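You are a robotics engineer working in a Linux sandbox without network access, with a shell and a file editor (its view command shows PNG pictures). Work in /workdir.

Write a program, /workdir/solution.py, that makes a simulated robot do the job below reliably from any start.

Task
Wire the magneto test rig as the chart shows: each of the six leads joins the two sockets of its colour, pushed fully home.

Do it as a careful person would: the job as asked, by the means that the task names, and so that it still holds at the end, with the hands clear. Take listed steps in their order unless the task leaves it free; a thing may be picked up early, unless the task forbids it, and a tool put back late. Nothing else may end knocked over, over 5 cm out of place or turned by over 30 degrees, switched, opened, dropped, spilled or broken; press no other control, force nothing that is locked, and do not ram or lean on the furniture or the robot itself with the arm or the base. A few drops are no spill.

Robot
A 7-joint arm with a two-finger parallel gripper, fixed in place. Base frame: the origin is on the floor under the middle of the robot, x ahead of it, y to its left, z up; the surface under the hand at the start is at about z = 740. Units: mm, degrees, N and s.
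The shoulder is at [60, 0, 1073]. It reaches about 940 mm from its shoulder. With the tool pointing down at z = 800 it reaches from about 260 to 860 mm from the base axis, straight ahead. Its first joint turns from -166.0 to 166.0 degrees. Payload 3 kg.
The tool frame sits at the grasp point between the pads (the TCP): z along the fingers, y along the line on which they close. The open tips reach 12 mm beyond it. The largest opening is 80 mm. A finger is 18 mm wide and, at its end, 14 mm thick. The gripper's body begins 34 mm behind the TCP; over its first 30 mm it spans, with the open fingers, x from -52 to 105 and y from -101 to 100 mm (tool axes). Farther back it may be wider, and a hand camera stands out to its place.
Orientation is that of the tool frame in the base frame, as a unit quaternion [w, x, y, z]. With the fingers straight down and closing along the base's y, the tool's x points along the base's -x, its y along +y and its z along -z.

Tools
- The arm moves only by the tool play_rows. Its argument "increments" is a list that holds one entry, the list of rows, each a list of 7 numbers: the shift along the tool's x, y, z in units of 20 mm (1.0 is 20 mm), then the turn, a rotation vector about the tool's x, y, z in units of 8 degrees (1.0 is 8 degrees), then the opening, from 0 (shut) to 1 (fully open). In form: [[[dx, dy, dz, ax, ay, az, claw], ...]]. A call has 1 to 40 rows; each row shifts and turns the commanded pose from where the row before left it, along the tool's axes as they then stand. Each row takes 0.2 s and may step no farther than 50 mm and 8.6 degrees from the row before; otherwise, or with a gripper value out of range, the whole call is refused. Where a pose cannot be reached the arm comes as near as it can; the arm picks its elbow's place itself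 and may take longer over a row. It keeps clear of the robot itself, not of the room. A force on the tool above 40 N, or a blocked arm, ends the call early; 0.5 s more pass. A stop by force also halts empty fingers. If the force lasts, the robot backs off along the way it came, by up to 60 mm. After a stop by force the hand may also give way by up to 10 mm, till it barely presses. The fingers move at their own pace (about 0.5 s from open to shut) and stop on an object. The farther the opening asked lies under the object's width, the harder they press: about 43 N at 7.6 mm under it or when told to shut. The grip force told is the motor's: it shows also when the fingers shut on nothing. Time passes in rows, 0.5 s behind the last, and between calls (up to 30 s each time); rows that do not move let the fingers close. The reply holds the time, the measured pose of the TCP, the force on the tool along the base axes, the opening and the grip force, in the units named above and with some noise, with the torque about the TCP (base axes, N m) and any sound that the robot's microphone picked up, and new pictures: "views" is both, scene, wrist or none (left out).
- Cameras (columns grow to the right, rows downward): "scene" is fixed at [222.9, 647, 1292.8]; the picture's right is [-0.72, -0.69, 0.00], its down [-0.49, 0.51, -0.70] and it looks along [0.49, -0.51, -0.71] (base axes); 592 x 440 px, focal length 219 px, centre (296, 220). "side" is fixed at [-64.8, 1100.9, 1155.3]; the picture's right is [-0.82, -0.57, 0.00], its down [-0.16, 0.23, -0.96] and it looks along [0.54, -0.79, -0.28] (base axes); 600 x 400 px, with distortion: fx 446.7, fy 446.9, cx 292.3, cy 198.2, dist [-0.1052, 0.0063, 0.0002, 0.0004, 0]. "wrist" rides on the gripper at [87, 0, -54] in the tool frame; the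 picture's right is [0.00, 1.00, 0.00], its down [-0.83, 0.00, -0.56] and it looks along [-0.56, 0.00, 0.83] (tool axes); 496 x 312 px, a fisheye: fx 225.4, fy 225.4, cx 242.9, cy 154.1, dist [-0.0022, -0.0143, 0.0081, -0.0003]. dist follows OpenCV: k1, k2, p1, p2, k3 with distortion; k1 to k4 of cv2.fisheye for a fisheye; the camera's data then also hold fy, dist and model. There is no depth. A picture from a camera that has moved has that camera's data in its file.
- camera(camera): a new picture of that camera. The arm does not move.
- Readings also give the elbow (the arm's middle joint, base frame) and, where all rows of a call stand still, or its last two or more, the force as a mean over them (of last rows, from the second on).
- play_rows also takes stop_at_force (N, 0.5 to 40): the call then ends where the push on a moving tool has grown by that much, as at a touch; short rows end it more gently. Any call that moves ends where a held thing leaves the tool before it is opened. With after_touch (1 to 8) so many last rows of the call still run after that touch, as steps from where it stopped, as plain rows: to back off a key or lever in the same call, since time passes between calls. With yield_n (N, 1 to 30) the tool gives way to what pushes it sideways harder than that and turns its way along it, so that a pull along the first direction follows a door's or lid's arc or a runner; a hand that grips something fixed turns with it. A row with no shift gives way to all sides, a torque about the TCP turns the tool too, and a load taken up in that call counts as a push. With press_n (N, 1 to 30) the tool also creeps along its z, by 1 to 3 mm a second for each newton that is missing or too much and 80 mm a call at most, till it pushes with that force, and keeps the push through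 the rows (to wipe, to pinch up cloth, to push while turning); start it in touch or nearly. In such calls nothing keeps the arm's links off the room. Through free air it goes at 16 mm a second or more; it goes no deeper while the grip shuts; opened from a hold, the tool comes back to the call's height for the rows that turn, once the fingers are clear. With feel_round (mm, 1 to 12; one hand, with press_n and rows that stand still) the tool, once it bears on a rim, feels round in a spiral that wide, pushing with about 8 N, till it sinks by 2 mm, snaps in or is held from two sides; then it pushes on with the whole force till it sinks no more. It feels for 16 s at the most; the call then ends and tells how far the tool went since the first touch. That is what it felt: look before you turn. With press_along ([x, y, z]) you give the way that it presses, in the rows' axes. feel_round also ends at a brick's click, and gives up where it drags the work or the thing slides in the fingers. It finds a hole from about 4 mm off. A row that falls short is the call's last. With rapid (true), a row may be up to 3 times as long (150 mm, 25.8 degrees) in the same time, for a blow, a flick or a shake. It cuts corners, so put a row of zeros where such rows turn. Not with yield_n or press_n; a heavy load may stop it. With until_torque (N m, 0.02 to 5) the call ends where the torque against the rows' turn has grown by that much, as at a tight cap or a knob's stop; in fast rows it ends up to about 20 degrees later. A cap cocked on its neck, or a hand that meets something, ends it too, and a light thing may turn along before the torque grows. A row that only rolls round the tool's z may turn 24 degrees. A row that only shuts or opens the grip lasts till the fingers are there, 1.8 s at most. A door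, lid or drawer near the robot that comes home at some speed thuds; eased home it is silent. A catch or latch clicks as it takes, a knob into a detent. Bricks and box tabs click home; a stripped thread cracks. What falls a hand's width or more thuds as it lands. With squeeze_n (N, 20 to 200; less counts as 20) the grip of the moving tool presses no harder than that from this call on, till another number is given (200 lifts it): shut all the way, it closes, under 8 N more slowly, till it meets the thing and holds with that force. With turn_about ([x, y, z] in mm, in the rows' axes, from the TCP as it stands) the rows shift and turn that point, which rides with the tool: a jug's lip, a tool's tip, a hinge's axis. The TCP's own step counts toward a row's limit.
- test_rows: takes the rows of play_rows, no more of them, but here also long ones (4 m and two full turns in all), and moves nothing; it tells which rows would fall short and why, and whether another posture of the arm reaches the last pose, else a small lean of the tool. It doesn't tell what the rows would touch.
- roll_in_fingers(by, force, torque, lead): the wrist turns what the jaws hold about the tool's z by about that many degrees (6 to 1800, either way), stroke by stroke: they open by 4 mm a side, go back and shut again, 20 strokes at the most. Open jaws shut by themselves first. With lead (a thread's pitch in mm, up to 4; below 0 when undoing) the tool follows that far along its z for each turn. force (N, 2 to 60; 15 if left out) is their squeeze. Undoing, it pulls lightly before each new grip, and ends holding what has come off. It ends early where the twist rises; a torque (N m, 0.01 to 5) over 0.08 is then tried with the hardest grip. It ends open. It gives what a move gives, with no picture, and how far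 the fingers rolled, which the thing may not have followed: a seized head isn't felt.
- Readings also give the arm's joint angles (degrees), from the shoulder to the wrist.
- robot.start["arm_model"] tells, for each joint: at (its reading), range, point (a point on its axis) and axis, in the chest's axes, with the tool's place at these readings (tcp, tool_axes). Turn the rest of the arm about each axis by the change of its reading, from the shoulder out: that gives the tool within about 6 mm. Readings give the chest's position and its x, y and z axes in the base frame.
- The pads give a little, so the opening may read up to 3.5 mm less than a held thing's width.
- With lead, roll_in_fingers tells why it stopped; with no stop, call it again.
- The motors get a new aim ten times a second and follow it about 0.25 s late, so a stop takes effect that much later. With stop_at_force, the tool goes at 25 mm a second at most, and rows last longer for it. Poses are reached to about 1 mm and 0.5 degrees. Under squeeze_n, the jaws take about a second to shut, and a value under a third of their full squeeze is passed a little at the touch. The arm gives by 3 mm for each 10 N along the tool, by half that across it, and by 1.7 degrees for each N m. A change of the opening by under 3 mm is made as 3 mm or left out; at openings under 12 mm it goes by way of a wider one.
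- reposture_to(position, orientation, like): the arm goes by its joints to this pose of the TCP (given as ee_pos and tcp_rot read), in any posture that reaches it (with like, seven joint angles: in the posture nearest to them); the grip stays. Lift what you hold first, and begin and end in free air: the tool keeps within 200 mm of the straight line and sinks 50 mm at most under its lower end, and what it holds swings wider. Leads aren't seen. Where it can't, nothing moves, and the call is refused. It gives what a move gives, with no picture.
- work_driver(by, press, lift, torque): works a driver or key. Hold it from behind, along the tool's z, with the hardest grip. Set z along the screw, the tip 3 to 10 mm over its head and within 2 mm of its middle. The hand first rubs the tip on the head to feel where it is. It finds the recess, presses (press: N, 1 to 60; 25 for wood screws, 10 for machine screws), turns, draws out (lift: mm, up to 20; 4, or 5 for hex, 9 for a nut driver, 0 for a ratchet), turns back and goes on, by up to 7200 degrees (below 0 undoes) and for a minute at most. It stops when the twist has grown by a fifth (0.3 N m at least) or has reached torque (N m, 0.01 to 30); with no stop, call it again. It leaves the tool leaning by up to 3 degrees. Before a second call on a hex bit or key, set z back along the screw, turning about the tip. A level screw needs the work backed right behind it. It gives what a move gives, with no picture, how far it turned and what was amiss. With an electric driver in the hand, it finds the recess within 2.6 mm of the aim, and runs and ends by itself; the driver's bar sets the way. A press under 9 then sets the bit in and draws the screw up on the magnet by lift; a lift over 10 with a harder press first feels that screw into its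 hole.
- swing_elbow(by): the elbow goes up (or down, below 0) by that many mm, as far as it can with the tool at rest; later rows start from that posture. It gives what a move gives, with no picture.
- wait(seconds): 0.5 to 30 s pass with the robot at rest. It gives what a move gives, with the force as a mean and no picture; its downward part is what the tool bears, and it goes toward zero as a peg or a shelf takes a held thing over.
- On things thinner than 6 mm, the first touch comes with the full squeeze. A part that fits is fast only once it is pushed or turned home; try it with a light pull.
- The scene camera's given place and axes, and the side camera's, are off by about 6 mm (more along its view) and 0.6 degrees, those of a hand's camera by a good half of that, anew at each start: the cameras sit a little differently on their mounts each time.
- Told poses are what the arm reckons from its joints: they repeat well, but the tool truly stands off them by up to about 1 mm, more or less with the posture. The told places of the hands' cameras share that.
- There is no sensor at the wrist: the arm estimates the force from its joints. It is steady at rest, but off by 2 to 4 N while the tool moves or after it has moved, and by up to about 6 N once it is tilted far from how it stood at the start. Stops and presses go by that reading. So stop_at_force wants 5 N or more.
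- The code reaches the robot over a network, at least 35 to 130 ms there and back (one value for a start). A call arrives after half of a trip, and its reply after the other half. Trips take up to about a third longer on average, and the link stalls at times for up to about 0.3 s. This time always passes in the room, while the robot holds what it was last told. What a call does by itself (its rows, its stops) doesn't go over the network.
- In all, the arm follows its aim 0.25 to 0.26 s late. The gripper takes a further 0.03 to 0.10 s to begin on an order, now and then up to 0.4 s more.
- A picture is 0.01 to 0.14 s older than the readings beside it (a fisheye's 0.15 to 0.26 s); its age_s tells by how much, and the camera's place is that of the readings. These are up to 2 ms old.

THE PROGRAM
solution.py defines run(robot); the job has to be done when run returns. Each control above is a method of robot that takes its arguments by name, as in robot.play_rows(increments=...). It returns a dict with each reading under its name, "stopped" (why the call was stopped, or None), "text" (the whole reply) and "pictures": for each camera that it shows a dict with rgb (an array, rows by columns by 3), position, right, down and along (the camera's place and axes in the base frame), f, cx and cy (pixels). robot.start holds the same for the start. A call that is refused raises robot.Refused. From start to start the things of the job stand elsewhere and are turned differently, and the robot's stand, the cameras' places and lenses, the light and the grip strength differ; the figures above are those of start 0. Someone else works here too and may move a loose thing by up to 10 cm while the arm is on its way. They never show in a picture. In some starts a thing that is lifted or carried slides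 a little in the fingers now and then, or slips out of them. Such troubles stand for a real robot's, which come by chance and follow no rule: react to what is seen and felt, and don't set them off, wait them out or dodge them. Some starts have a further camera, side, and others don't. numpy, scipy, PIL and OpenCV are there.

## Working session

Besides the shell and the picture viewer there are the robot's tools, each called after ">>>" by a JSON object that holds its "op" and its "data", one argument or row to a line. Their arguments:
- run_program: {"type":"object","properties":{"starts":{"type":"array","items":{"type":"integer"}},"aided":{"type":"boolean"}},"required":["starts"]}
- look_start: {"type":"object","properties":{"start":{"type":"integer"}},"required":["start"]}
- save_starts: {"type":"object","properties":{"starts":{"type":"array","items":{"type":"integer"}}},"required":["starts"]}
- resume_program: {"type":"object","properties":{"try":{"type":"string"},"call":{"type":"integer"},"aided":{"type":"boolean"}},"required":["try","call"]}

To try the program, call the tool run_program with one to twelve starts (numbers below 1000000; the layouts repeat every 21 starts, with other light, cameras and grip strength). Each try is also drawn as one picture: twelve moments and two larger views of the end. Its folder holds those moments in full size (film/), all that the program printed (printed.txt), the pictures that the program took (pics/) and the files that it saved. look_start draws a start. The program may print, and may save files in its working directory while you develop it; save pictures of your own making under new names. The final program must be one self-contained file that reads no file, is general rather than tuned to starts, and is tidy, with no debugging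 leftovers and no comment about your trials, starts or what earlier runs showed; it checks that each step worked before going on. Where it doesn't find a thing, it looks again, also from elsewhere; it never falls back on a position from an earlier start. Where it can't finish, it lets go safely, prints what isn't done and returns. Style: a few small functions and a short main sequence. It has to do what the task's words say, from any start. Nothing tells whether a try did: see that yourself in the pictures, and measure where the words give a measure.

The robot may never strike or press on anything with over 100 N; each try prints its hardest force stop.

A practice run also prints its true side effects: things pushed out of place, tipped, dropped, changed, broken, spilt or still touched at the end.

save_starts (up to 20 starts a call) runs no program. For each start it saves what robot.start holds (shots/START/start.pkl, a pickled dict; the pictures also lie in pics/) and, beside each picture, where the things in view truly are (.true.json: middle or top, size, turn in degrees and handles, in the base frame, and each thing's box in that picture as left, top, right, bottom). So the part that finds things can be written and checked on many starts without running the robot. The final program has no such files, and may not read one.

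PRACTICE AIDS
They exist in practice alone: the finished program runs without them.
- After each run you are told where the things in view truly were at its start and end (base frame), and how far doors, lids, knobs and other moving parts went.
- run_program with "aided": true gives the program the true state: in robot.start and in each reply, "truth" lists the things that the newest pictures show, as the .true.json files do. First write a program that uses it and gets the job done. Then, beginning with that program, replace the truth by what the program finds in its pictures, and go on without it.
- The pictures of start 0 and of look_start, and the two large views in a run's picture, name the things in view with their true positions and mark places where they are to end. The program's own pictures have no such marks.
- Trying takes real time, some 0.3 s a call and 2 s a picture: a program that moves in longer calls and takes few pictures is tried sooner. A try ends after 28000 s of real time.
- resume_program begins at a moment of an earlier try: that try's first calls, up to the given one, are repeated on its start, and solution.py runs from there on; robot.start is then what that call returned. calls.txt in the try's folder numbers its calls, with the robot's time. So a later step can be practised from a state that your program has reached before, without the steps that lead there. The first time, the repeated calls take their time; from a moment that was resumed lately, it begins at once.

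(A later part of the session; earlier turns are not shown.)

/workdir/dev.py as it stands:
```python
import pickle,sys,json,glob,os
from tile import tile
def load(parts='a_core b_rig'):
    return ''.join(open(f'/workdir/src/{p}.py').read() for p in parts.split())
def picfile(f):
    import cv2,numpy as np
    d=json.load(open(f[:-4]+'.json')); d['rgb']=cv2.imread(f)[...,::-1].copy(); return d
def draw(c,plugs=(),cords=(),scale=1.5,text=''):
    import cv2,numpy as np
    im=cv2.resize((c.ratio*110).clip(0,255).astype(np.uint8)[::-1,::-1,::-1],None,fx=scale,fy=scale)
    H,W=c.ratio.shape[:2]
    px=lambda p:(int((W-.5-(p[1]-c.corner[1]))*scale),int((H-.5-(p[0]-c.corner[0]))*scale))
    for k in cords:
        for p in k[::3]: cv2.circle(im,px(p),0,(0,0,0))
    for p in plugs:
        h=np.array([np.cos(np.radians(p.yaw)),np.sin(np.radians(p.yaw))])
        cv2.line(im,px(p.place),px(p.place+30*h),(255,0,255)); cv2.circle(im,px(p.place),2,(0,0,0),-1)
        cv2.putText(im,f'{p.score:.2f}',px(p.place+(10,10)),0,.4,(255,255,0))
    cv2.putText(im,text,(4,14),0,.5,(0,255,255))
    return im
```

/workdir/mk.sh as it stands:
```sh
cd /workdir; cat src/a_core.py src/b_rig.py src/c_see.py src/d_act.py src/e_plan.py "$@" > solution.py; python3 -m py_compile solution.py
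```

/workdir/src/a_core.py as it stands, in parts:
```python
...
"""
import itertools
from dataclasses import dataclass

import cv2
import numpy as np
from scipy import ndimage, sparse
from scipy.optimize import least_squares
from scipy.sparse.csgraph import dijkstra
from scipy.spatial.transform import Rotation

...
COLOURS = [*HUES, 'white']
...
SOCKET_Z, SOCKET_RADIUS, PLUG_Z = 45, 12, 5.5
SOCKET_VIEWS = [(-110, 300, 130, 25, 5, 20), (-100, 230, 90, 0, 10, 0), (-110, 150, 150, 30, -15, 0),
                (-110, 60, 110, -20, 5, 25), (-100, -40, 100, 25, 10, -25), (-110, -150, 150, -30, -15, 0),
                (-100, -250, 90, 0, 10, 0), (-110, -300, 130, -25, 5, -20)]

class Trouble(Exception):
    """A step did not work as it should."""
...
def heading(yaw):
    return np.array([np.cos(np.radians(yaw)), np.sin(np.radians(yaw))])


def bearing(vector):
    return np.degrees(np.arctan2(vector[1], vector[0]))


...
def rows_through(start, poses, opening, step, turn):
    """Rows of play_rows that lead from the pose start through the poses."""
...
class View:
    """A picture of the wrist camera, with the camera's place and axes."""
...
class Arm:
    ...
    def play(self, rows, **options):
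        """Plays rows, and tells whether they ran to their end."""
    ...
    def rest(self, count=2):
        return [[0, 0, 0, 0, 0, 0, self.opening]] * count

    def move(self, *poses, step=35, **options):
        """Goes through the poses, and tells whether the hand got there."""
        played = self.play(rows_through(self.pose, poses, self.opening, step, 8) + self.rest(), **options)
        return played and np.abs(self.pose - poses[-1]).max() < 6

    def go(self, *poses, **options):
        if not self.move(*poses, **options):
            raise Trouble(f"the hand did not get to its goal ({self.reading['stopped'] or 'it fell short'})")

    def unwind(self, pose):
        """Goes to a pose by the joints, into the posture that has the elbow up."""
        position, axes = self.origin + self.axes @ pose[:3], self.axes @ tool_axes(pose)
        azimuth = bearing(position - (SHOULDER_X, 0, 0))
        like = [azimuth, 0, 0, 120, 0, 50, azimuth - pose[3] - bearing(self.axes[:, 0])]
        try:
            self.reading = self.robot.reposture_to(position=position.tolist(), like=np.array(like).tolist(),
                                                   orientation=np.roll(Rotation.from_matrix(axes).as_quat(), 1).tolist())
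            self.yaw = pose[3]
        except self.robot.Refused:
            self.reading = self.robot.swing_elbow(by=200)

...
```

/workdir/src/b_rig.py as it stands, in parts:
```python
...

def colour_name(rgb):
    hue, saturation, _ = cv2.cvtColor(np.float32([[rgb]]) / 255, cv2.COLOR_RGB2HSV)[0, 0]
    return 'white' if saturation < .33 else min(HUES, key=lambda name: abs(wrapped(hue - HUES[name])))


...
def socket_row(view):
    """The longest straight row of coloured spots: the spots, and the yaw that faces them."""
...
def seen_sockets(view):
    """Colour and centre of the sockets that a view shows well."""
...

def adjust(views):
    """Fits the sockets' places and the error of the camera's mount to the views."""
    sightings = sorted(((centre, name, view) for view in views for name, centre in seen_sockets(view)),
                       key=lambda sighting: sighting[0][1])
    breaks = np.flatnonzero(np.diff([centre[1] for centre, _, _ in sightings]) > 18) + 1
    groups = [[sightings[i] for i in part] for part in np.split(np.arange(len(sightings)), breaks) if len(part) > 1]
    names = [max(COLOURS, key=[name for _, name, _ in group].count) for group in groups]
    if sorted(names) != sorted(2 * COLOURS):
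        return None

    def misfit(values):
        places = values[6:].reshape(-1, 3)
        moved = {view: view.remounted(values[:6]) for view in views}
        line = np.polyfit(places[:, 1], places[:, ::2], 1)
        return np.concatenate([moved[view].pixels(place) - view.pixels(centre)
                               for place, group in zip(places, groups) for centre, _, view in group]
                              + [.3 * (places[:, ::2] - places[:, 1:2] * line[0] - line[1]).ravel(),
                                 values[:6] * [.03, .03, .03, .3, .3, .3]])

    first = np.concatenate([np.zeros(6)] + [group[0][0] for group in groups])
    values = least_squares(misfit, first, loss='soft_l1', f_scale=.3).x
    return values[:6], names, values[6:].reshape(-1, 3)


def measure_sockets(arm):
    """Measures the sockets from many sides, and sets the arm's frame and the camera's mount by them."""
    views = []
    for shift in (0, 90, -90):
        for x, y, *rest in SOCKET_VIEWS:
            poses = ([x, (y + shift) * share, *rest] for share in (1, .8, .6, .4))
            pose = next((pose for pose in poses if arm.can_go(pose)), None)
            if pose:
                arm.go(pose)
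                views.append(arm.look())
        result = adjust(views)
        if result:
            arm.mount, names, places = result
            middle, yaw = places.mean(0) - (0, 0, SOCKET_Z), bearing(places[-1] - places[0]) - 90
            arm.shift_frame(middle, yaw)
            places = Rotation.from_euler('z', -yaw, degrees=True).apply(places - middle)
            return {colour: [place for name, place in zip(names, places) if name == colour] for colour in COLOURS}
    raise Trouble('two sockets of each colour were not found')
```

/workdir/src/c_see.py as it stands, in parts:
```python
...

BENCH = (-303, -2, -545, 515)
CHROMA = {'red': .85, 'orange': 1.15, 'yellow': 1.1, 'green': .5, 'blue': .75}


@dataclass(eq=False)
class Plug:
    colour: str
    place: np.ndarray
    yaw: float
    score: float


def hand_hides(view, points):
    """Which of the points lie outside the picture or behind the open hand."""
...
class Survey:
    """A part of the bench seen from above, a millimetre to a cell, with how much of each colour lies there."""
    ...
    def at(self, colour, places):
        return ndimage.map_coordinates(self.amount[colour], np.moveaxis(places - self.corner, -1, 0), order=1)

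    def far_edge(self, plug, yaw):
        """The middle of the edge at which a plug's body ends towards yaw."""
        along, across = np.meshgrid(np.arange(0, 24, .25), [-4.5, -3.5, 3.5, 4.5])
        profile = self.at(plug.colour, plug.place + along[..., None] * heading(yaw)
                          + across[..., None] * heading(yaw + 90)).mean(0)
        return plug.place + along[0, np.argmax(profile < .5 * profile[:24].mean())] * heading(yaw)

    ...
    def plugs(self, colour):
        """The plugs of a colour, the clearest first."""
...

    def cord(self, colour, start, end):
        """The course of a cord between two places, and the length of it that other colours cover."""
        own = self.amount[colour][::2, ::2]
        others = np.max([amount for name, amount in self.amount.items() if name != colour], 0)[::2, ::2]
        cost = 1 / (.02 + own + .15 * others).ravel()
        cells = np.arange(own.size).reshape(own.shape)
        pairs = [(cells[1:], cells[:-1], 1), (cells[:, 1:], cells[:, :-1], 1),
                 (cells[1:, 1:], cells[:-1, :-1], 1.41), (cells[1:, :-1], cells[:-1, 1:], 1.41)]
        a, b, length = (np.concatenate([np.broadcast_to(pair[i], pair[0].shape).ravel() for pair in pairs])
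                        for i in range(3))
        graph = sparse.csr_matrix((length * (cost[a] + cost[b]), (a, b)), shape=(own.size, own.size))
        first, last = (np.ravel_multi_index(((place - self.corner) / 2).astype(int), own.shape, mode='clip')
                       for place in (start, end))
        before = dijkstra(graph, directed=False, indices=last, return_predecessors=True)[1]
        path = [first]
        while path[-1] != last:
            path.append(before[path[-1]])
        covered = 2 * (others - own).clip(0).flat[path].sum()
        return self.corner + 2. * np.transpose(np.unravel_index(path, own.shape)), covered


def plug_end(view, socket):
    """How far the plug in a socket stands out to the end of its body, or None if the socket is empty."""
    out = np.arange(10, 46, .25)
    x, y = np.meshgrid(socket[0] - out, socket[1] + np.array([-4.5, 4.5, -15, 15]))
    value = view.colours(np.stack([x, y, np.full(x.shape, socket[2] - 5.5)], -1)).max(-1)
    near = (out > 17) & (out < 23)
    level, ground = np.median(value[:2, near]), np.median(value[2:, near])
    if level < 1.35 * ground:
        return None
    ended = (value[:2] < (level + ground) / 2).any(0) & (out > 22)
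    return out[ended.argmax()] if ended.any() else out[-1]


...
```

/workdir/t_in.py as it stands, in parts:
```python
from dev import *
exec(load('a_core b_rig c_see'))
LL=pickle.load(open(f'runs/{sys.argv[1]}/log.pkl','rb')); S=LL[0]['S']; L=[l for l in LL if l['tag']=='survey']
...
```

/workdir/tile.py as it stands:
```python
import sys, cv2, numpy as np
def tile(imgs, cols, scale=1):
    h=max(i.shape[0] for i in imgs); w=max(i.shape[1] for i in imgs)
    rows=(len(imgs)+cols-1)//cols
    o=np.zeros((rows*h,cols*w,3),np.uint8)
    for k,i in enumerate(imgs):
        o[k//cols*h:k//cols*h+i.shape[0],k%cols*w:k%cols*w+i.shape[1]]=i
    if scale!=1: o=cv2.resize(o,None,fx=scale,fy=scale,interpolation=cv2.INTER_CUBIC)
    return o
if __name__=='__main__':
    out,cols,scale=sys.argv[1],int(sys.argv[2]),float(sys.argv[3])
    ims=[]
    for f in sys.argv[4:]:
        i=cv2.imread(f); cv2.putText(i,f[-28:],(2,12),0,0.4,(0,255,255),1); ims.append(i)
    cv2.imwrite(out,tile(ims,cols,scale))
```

View /workdir/v/a.png

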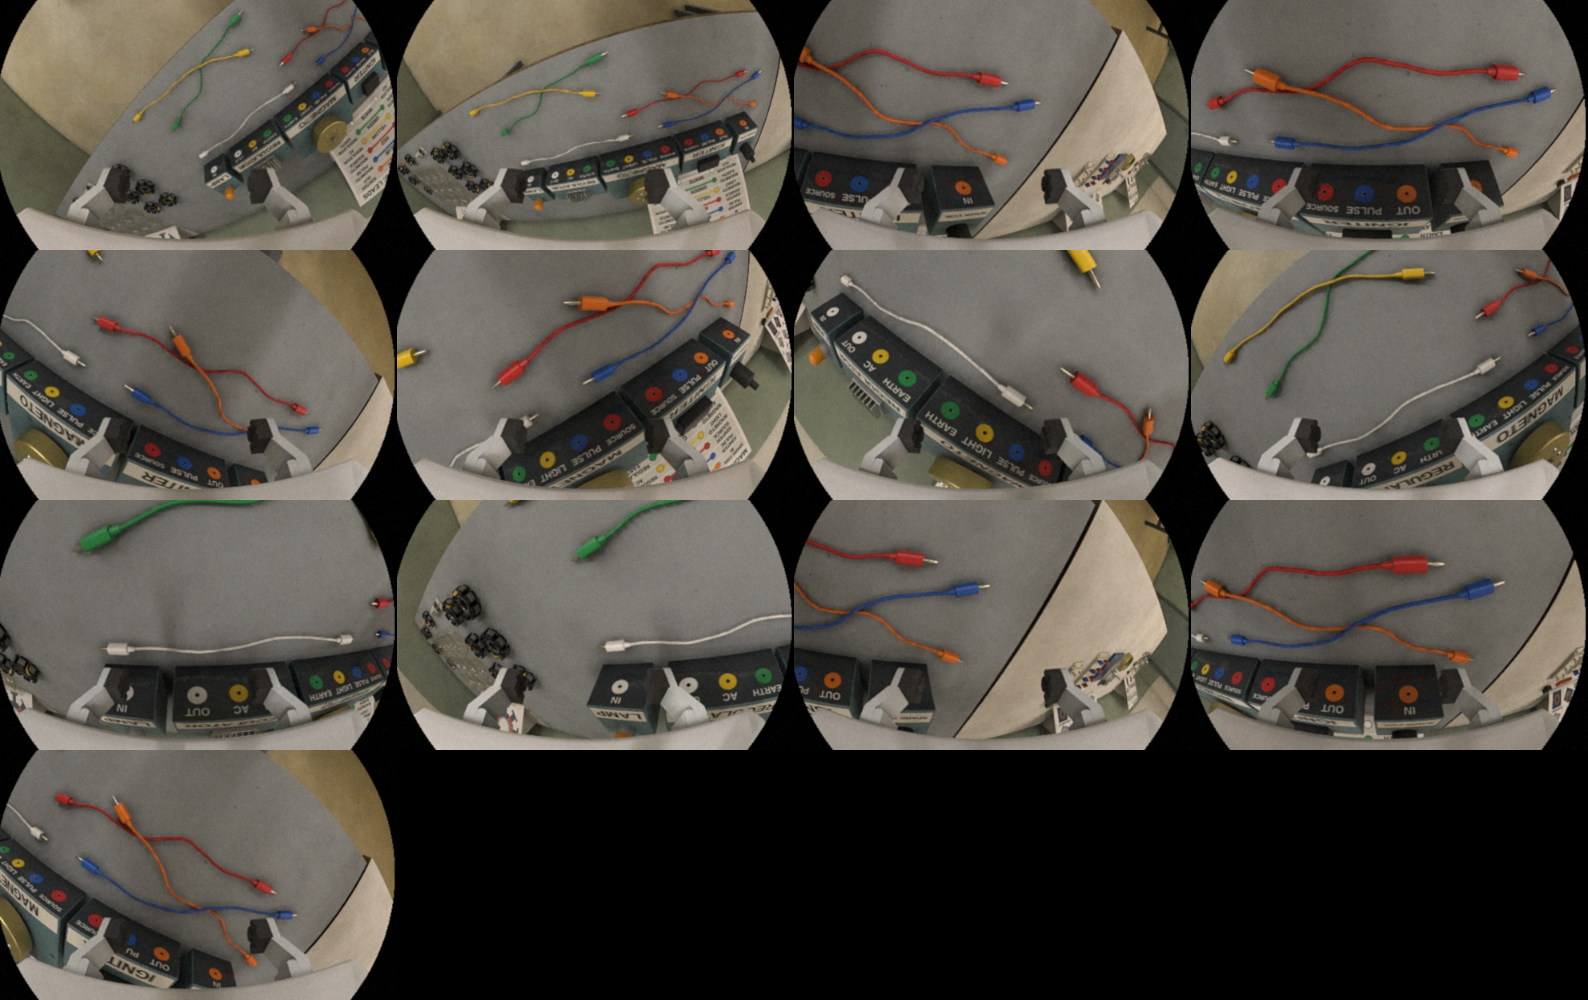

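```bash
cd /workdir && cat > t_7.py <<'EOF'
from dev import *
exec(load('a_core b_rig'))
d=sys.argv[1]
fs=sorted(glob.glob(f'runs/{d}/pics/*wrist.png'))
def view(f,o,A):
    p=picfile(f); return View(p,(np.array(p['position'])-o)@A,np.array([p['right'],p['down'],p['along']])@A)
o,A=np.array([0,0,740.]),np.eye(3)
row,facing=socket_row(view(fs[1],o,A)); print(facing,[(n,p.round()) for n,p in row])
o=o+[*np.mean([p for n,p in row],0),0]; A=Rotation.from_euler('z',facing,degrees=True).as_matrix()
R=pickle.load(open('rigs.pkl','rb')); print(o,facing,R[7])
V=[view(f,o,A) for f in fs[2:]]
for v in V: print(v.place.round(),[(n[0],*c[1:].round().astype(int).tolist()) for n,c in seen_sockets(v)])
EOF
python3 t_7.py 014_start7
```

```text
45.23798996526625 [('orange', array([331., 608.])), ('orange', array([395., 546.])), ('blue', array([431., 510.])), ('red', array([467., 475.])), ('red', array([515., 427.])), ('blue', array([550., 391.])), ('yellow', array([587., 356.])), ('green', array([623., 319.])), ('green', array([671., 271.])), ('yellow', array([708., 236.])), ('white', array([744., 200.])), ('white', array([809., 135.]))]
[569.29986995 372.76751528 740.        ] 45.23798996526625 (array([568.01872376, 369.47454372]), np.float64(44.98745730493395))
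[-186.  247.  175.] [('o', 345, 48), ('b', 212, 49), ('r', 163, 49)]
[-194.  230.  128.] [('b', 206, 45), ('o', 255, 45), ('y', -5, 47), ('b', 44, 46)]
[-171.  116.  225.] [('b', 199, 51), ('o', 247, 51), ('g', -59, 53), ('y', -10, 52), ('b', 38, 52), ('r', 151, 52)]
[-202.   73.  152.] [('o', 247, 43), ('o', 333, 42), ('b', 35, 44), ('r', 84, 43), ('r', 149, 43), ('b', 198, 43), ('y', -14, 44)]
[-193.  -64.  135.] [('b', 23, 49), ('g', -73, 50), ('y', -25, 49), ('r', 70, 49), ('w', -322, 50), ('w', -234, 50), ('y', -186, 50), ('g', -138, 50)]
[-171. -115.  224.] [('b', 24, 44), ('r', 74, 44), ('r', 140, 44), ('w', -243, 45), ('y', -193, 44), ('g', -143, 44), ('y', -26, 44)]
[-195. -249.  128.] [('b', 10, 43), ('g', -86, 43), ('y', -37, 43), ('w', -248, 44), ('y', -199, 44)]
[-186. -247.  174.] [('w', -340, 46), ('y', -202, 46)]
[-185.  339.  174.] [('o', 267, 49)]
[-195.  321.  128.] [('o', 261, 46), ('o', 347, 45), ('r', 98, 46), ('r', 164, 46)]
[-170.  205.  225.] [('o', 254, 52), ('o', 340, 51), ('b', 44, 53), ('r', 93, 52), ('y', -4, 53)]
[-202.  163.  152.] [('b', 204, 43), ('o', 252, 43), ('o', 339, 43), ('b', 40, 44), ('r', 89, 44), ('r', 155, 44)]
[-192.   25.  134.] [('y', -18, 50), ('b', 30, 49), ('r', 78, 49), ('r', 142, 49), ('w', -228, 50), ('y', -179, 50), ('g', -131, 50), ('g', -66, 50)]
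[-170.  -24.  223.] [('b', 194, 44), ('y', -189, 45), ('g', -139, 45), ('g', -72, 44), ('b', 28, 44), ('r', 77, 44), ('r', 144, 44)]
[-194. -160.  129.] [('b', 17, 44), ('r', 64, 44), ('y', -193, 45), ('g', -145, 45), ('w', -330, 46)]
[-187. -157.  174.] [('w', -337, 46), ('w', -247, 46), ('g', -148, 46), ('g', -81, 46)]
[-185.  158.  174.] [('o', 253, 48), ('o', 338, 47), ('r', 92, 49), ('b', 43, 49)]
[-195.  140.  128.] [('o', 334, 44), ('y', -11, 46), ('r', 86, 46), ('r', 151, 45), ('g', -60, 46)]
[-171.   25.  225.] [('b', 192, 50), ('g', -65, 52), ('r', 80, 51), ('r', 144, 51), ('y', -179, 52), ('g', -130, 52), ('w', -228, 53)]
[-202.  -17.  152.] [('r', 144, 43), ('b', 193, 42), ('o', 241, 42), ('g', -69, 44), ('y', -19, 43), ('b', 30, 43), ('r', 79, 43), ('g', -135, 44)]
[-194. -154.  135.] [('g', -144, 49), ('g', -80, 48), ('y', -32, 48), ('w', -327, 49), ('w', -241, 49), ('y', -192, 49)]
[-171. -205.  224.] [('g', -146, 44), ('g', -79, 43), ('y', -29, 43), ('b', 20, 43), ('w', -336, 44), ('w', -246, 44)]
[-195. -339.  129.] [('y', -205, 44), ('g', -157, 43), ('g', -92, 43), ('w', -341, 44)]
[-185. -337.  174.] [('w', -255, 46)]
```

```bash
cd /workdir && cp -r src src_v1 && python3 - <<'EOF'
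import re
# ---- a_core
s=open('src/a_core.py').read()
s=s.replace('''import itertools
from dataclasses import dataclass
''','''import functools
import itertools
from collections import Counter
from dataclasses import dataclass
''').replace('from scipy import ndimage, sparse','from scipy import ndimage').replace('from scipy.sparse.csgraph import dijkstra\n','')
s=s.replace('''SOCKET_VIEWS = [(-110, 300, 130, 25, 5, 20), (-100, 230, 90, 0, 10, 0), (-110, 150, 150, 30, -15, 0),
                (-110, 60, 110, -20, 5, 25), (-100, -40, 100, 25, 10, -25), (-110, -150, 150, -30, -15, 0),
                (-100, -250, 90, 0, 10, 0), (-110, -300, 130, -25, 5, -20)]''','''SOCKET_VIEWS = [(-110, 300, 130, 25, 15, 20), (-100, 250, 90, 0, 22, 0), (-110, 150, 150, 30, -12, 0),
                (-110, 60, 110, -20, 15, 25), (-100, -40, 100, 25, 10, -25), (-110, -150, 150, -30, -12, 0),
                (-100, -270, 90, 0, 22, 0), (-110, -300, 130, -25, 15, -20)]''')
a=s.index('    def move(self'); b=s.index('    def unwind')
s=s[:a]+'''    def move(self, *poses, step=35, **options):
        """Goes through the poses, and tells whether nothing stopped the hand."""
        return self.play(rows_through(self.pose, poses, self.opening, step, 8) + self.rest(), **options)

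    def go(self, *poses, step=35, within=3):
        """Goes through the poses, and trims what is left of the error at the last."""
        for way in (poses, poses[-1:], poses[-1:]):
            if not self.move(*way, step=step):
                raise Trouble('the hand was stopped on its way')
            error = np.abs(self.pose - poses[-1]).max()
            if not within < error < 12:
                break
        if error > 6:
            raise Trouble('the hand fell short of its goal')

'''+s[b:]
open('src/a_core.py','w').write(s)

# ---- b_rig
s=open('src/b_rig.py').read()
a=s.index('def adjust(views)'); b=s.index('    def misfit')
s=s[:a]+'''def two_groups(sightings):
    """The sightings that belong to the two places along the row at which most of them gather."""
    groups = []
    for _ in range(2):
        y = np.array([centre[1] for centre, _ in sightings])
        apart = np.abs(y - y[:, None])
        if not len(y) or (apart < 20).sum(1).max() < 2:
            return None
        apart = apart[(apart < 20).sum(1).argmax()]
        groups.append([sighting for sighting, far in zip(sightings, apart) if far < 30])
        sightings = [sighting for sighting, far in zip(sightings, apart) if far > 45]
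    return groups


def adjust(views):
    """Fits the error of the camera's mount and the sockets' places, two to a colour, to the views."""
    seen = [(name, centre, view) for view in views for name, centre in seen_sockets(view)]
    pairs = [two_groups([sighting[1:] for sighting in seen if sighting[0] == colour]) for colour in COLOURS]
    if None in pairs:
        return None
    groups = sum(pairs, [])

'''+s[b:]
s=s.replace('for centre, _, view in group]','for centre, view in group]')
s=s.replace('''    values = least_squares(misfit, first, loss='soft_l1', f_scale=.3).x
    return values[:6], names, values[6:].reshape(-1, 3)''','''    fit = least_squares(misfit, first, loss='soft_l1', f_scale=.3)
    return (fit.x[:6], fit.x[6:].reshape(-1, 3)) if np.percentile(np.abs(fit.fun), 90) < 1 else None''')
s=s.replace('''            arm.mount, names, places = result
            middle, yaw = places.mean(0) - (0, 0, SOCKET_Z), bearing(places[-1] - places[0]) - 90
''','''            arm.mount, places = result
            middle = places.mean(0) - (0, 0, SOCKET_Z)
            yaw = bearing(places[places[:, 1].argmax()] - places[places[:, 1].argmin()]) - 90
''')
s=s.replace('''            return {colour: [place for name, place in zip(names, places) if name == colour] for colour in COLOURS}''','''            return [Socket(colour, place) for colour, place in zip(np.repeat(COLOURS, 2).tolist(), places)]''')
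s=s.replace('''def colour_name(rgb):''','''@dataclass(eq=False)
class Socket:
    colour: str
    place: np.ndarray
    filled: bool = False
    home: bool = False


def colour_name(rgb):''')
open('src/b_rig.py','w').write(s)

# ---- c_see
s=open('src/c_see.py').read()
s=s.replace('''    score: float
''','''    score: float
    cord: np.ndarray = None
''')
a=s.index('    def cord(self'); b=s.index('def plug_end')
s=s[:a]+'''    def cord(self, plug):
        """The course of the cord from a plug to the lead's middle, as points CORD_STEP apart."""
        paths, yaws, scores = plug.place[None, None], np.array([plug.yaw + 180.]), np.zeros(1)
        for count in range(170 // CORD_STEP):
            turns = np.linspace(-20, 20, 11) * (.3 if count < 3 else 1)
            parents = np.repeat(np.arange(len(paths)), len(turns))
            yaws = (yaws[:, None] + turns).ravel()
            ends = paths[parents, -1] + CORD_STEP * heading(yaws).T
            scores = (scores[:, None] - (turns / 45) ** 2).ravel()
            scores += np.maximum(self.at(plug.colour, ends), .3 * self.others_at(plug.colour, ends))
            order = np.argsort(-scores)
            distinct = np.unique(np.column_stack([ends / 2, yaws / 8])[order].round(), axis=0, return_index=True)[1]
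            kept = order[np.sort(distinct)[:250]]
            paths, yaws, scores = np.hstack([paths[parents[kept]], ends[kept, None]]), yaws[kept], scores[kept]
        return paths[0]

    def cord_end(self, colour, root):
        """Stands in for a plug that is out of sight: the cord's end that lies farthest from root, if any."""
        labels, _ = ndimage.label(self.amount[colour] > .4)
        cells = np.argwhere((labels > 0) & (np.bincount(labels.ravel())[labels] > 100)) + self.corner
        if not len(cells):
            return []
        end = cells[np.linalg.norm(cells - root[:2], axis=1).argmax()]
        return [Plug(colour, end, bearing(end - cells[np.linalg.norm(cells - end, axis=1) < 25].mean(0)), 0)]


'''+s[b:]
s=s.replace('''    def far_edge(''','''    def others_at(self, colour, places):
        return np.max([self.at(name, places) for name in COLOURS if name != colour], 0)

    def far_edge(''')
s=s.replace("BENCH = (-303, -2, -545, 515)\n","BENCH = (-303, -2, -545, 515)\nCORD_STEP = 6\n")
open('src/c_see.py','w').write(s)
EOF
cat > show.py <<'EOF'
from dev import *
exec(load('a_core b_rig c_see'))
import time
ims=[];d=None
args=sys.argv[1:]
items=[]
for a in args:
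    if '_' in a: d=a; L=[l for l in pickle.load(open(f'runs/{d}/log.pkl','rb')) if l['tag']=='survey']
    elif a=='all': items+=[(d,i,L[i]) for i in range(len(L))]
    else: items.append((d,int(a),L[int(a)]))
for d,i,l in items:
    c=Survey([View(*v[:3]) for v in l['views']])
    P=[p for n in COLOURS for p in c.plugs(n)]
    ims.append(draw(c,P,[np.repeat(c.cord(p),3,0) for p in P] if os.environ.get('C') else [],scale=.6 if len(items)>6 else .9,text=f'{d} S{i}'))
cv2.imwrite('v/a.png',tile(ims,3 if len(items)>6 else 2))
EOF
sed -i 's/cv2.circle(im,px(p),0,(0,0,0))/cv2.circle(im,px(p),1,(255,255,0),-1)/' dev.py
time C=1 python3 show.py 014_start0 0 5 6 014_start11 1 10 014_start16 10
cat >> t_7.py <<'EOF'
for n in (8,16,24):
    r=adjust(V[:n]); print(n, r and (r[0].round(2), np.sort(r[1][:,1]).round(1)))
EOF
python3 t_7.py 014_start7 | tail -6
```

```text
8 (array([ 4.08,  0.64, -8.2 , -0.18,  0.42,  0.24]), array([-335.5, -242.5, -190.5, -138.6,  -68.6,  -16.5,   35.5,   87.5,
        157.3,  209.4,  261.7,  354.1]))
16 (array([ 4.05,  0.69, -8.32, -0.15,  0.41,  0.23]), array([-335.2, -242.5, -190.5, -138.4,  -68.5,  -16.5,   35.4,   87.5,
        157.4,  209.4,  261.6,  354.6]))
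24 (array([ 3.98,  0.54, -8.25, -0.18,  0.41,  0.23]), array([-335.5, -242.6, -190.6, -138.5,  -68.6,  -16.5,   35.4,   87.5,
        157.4,  209.3,  261.6,  354.5]))
real	0m8.549s
user	0m8.041s
sys	0m0.552s
```

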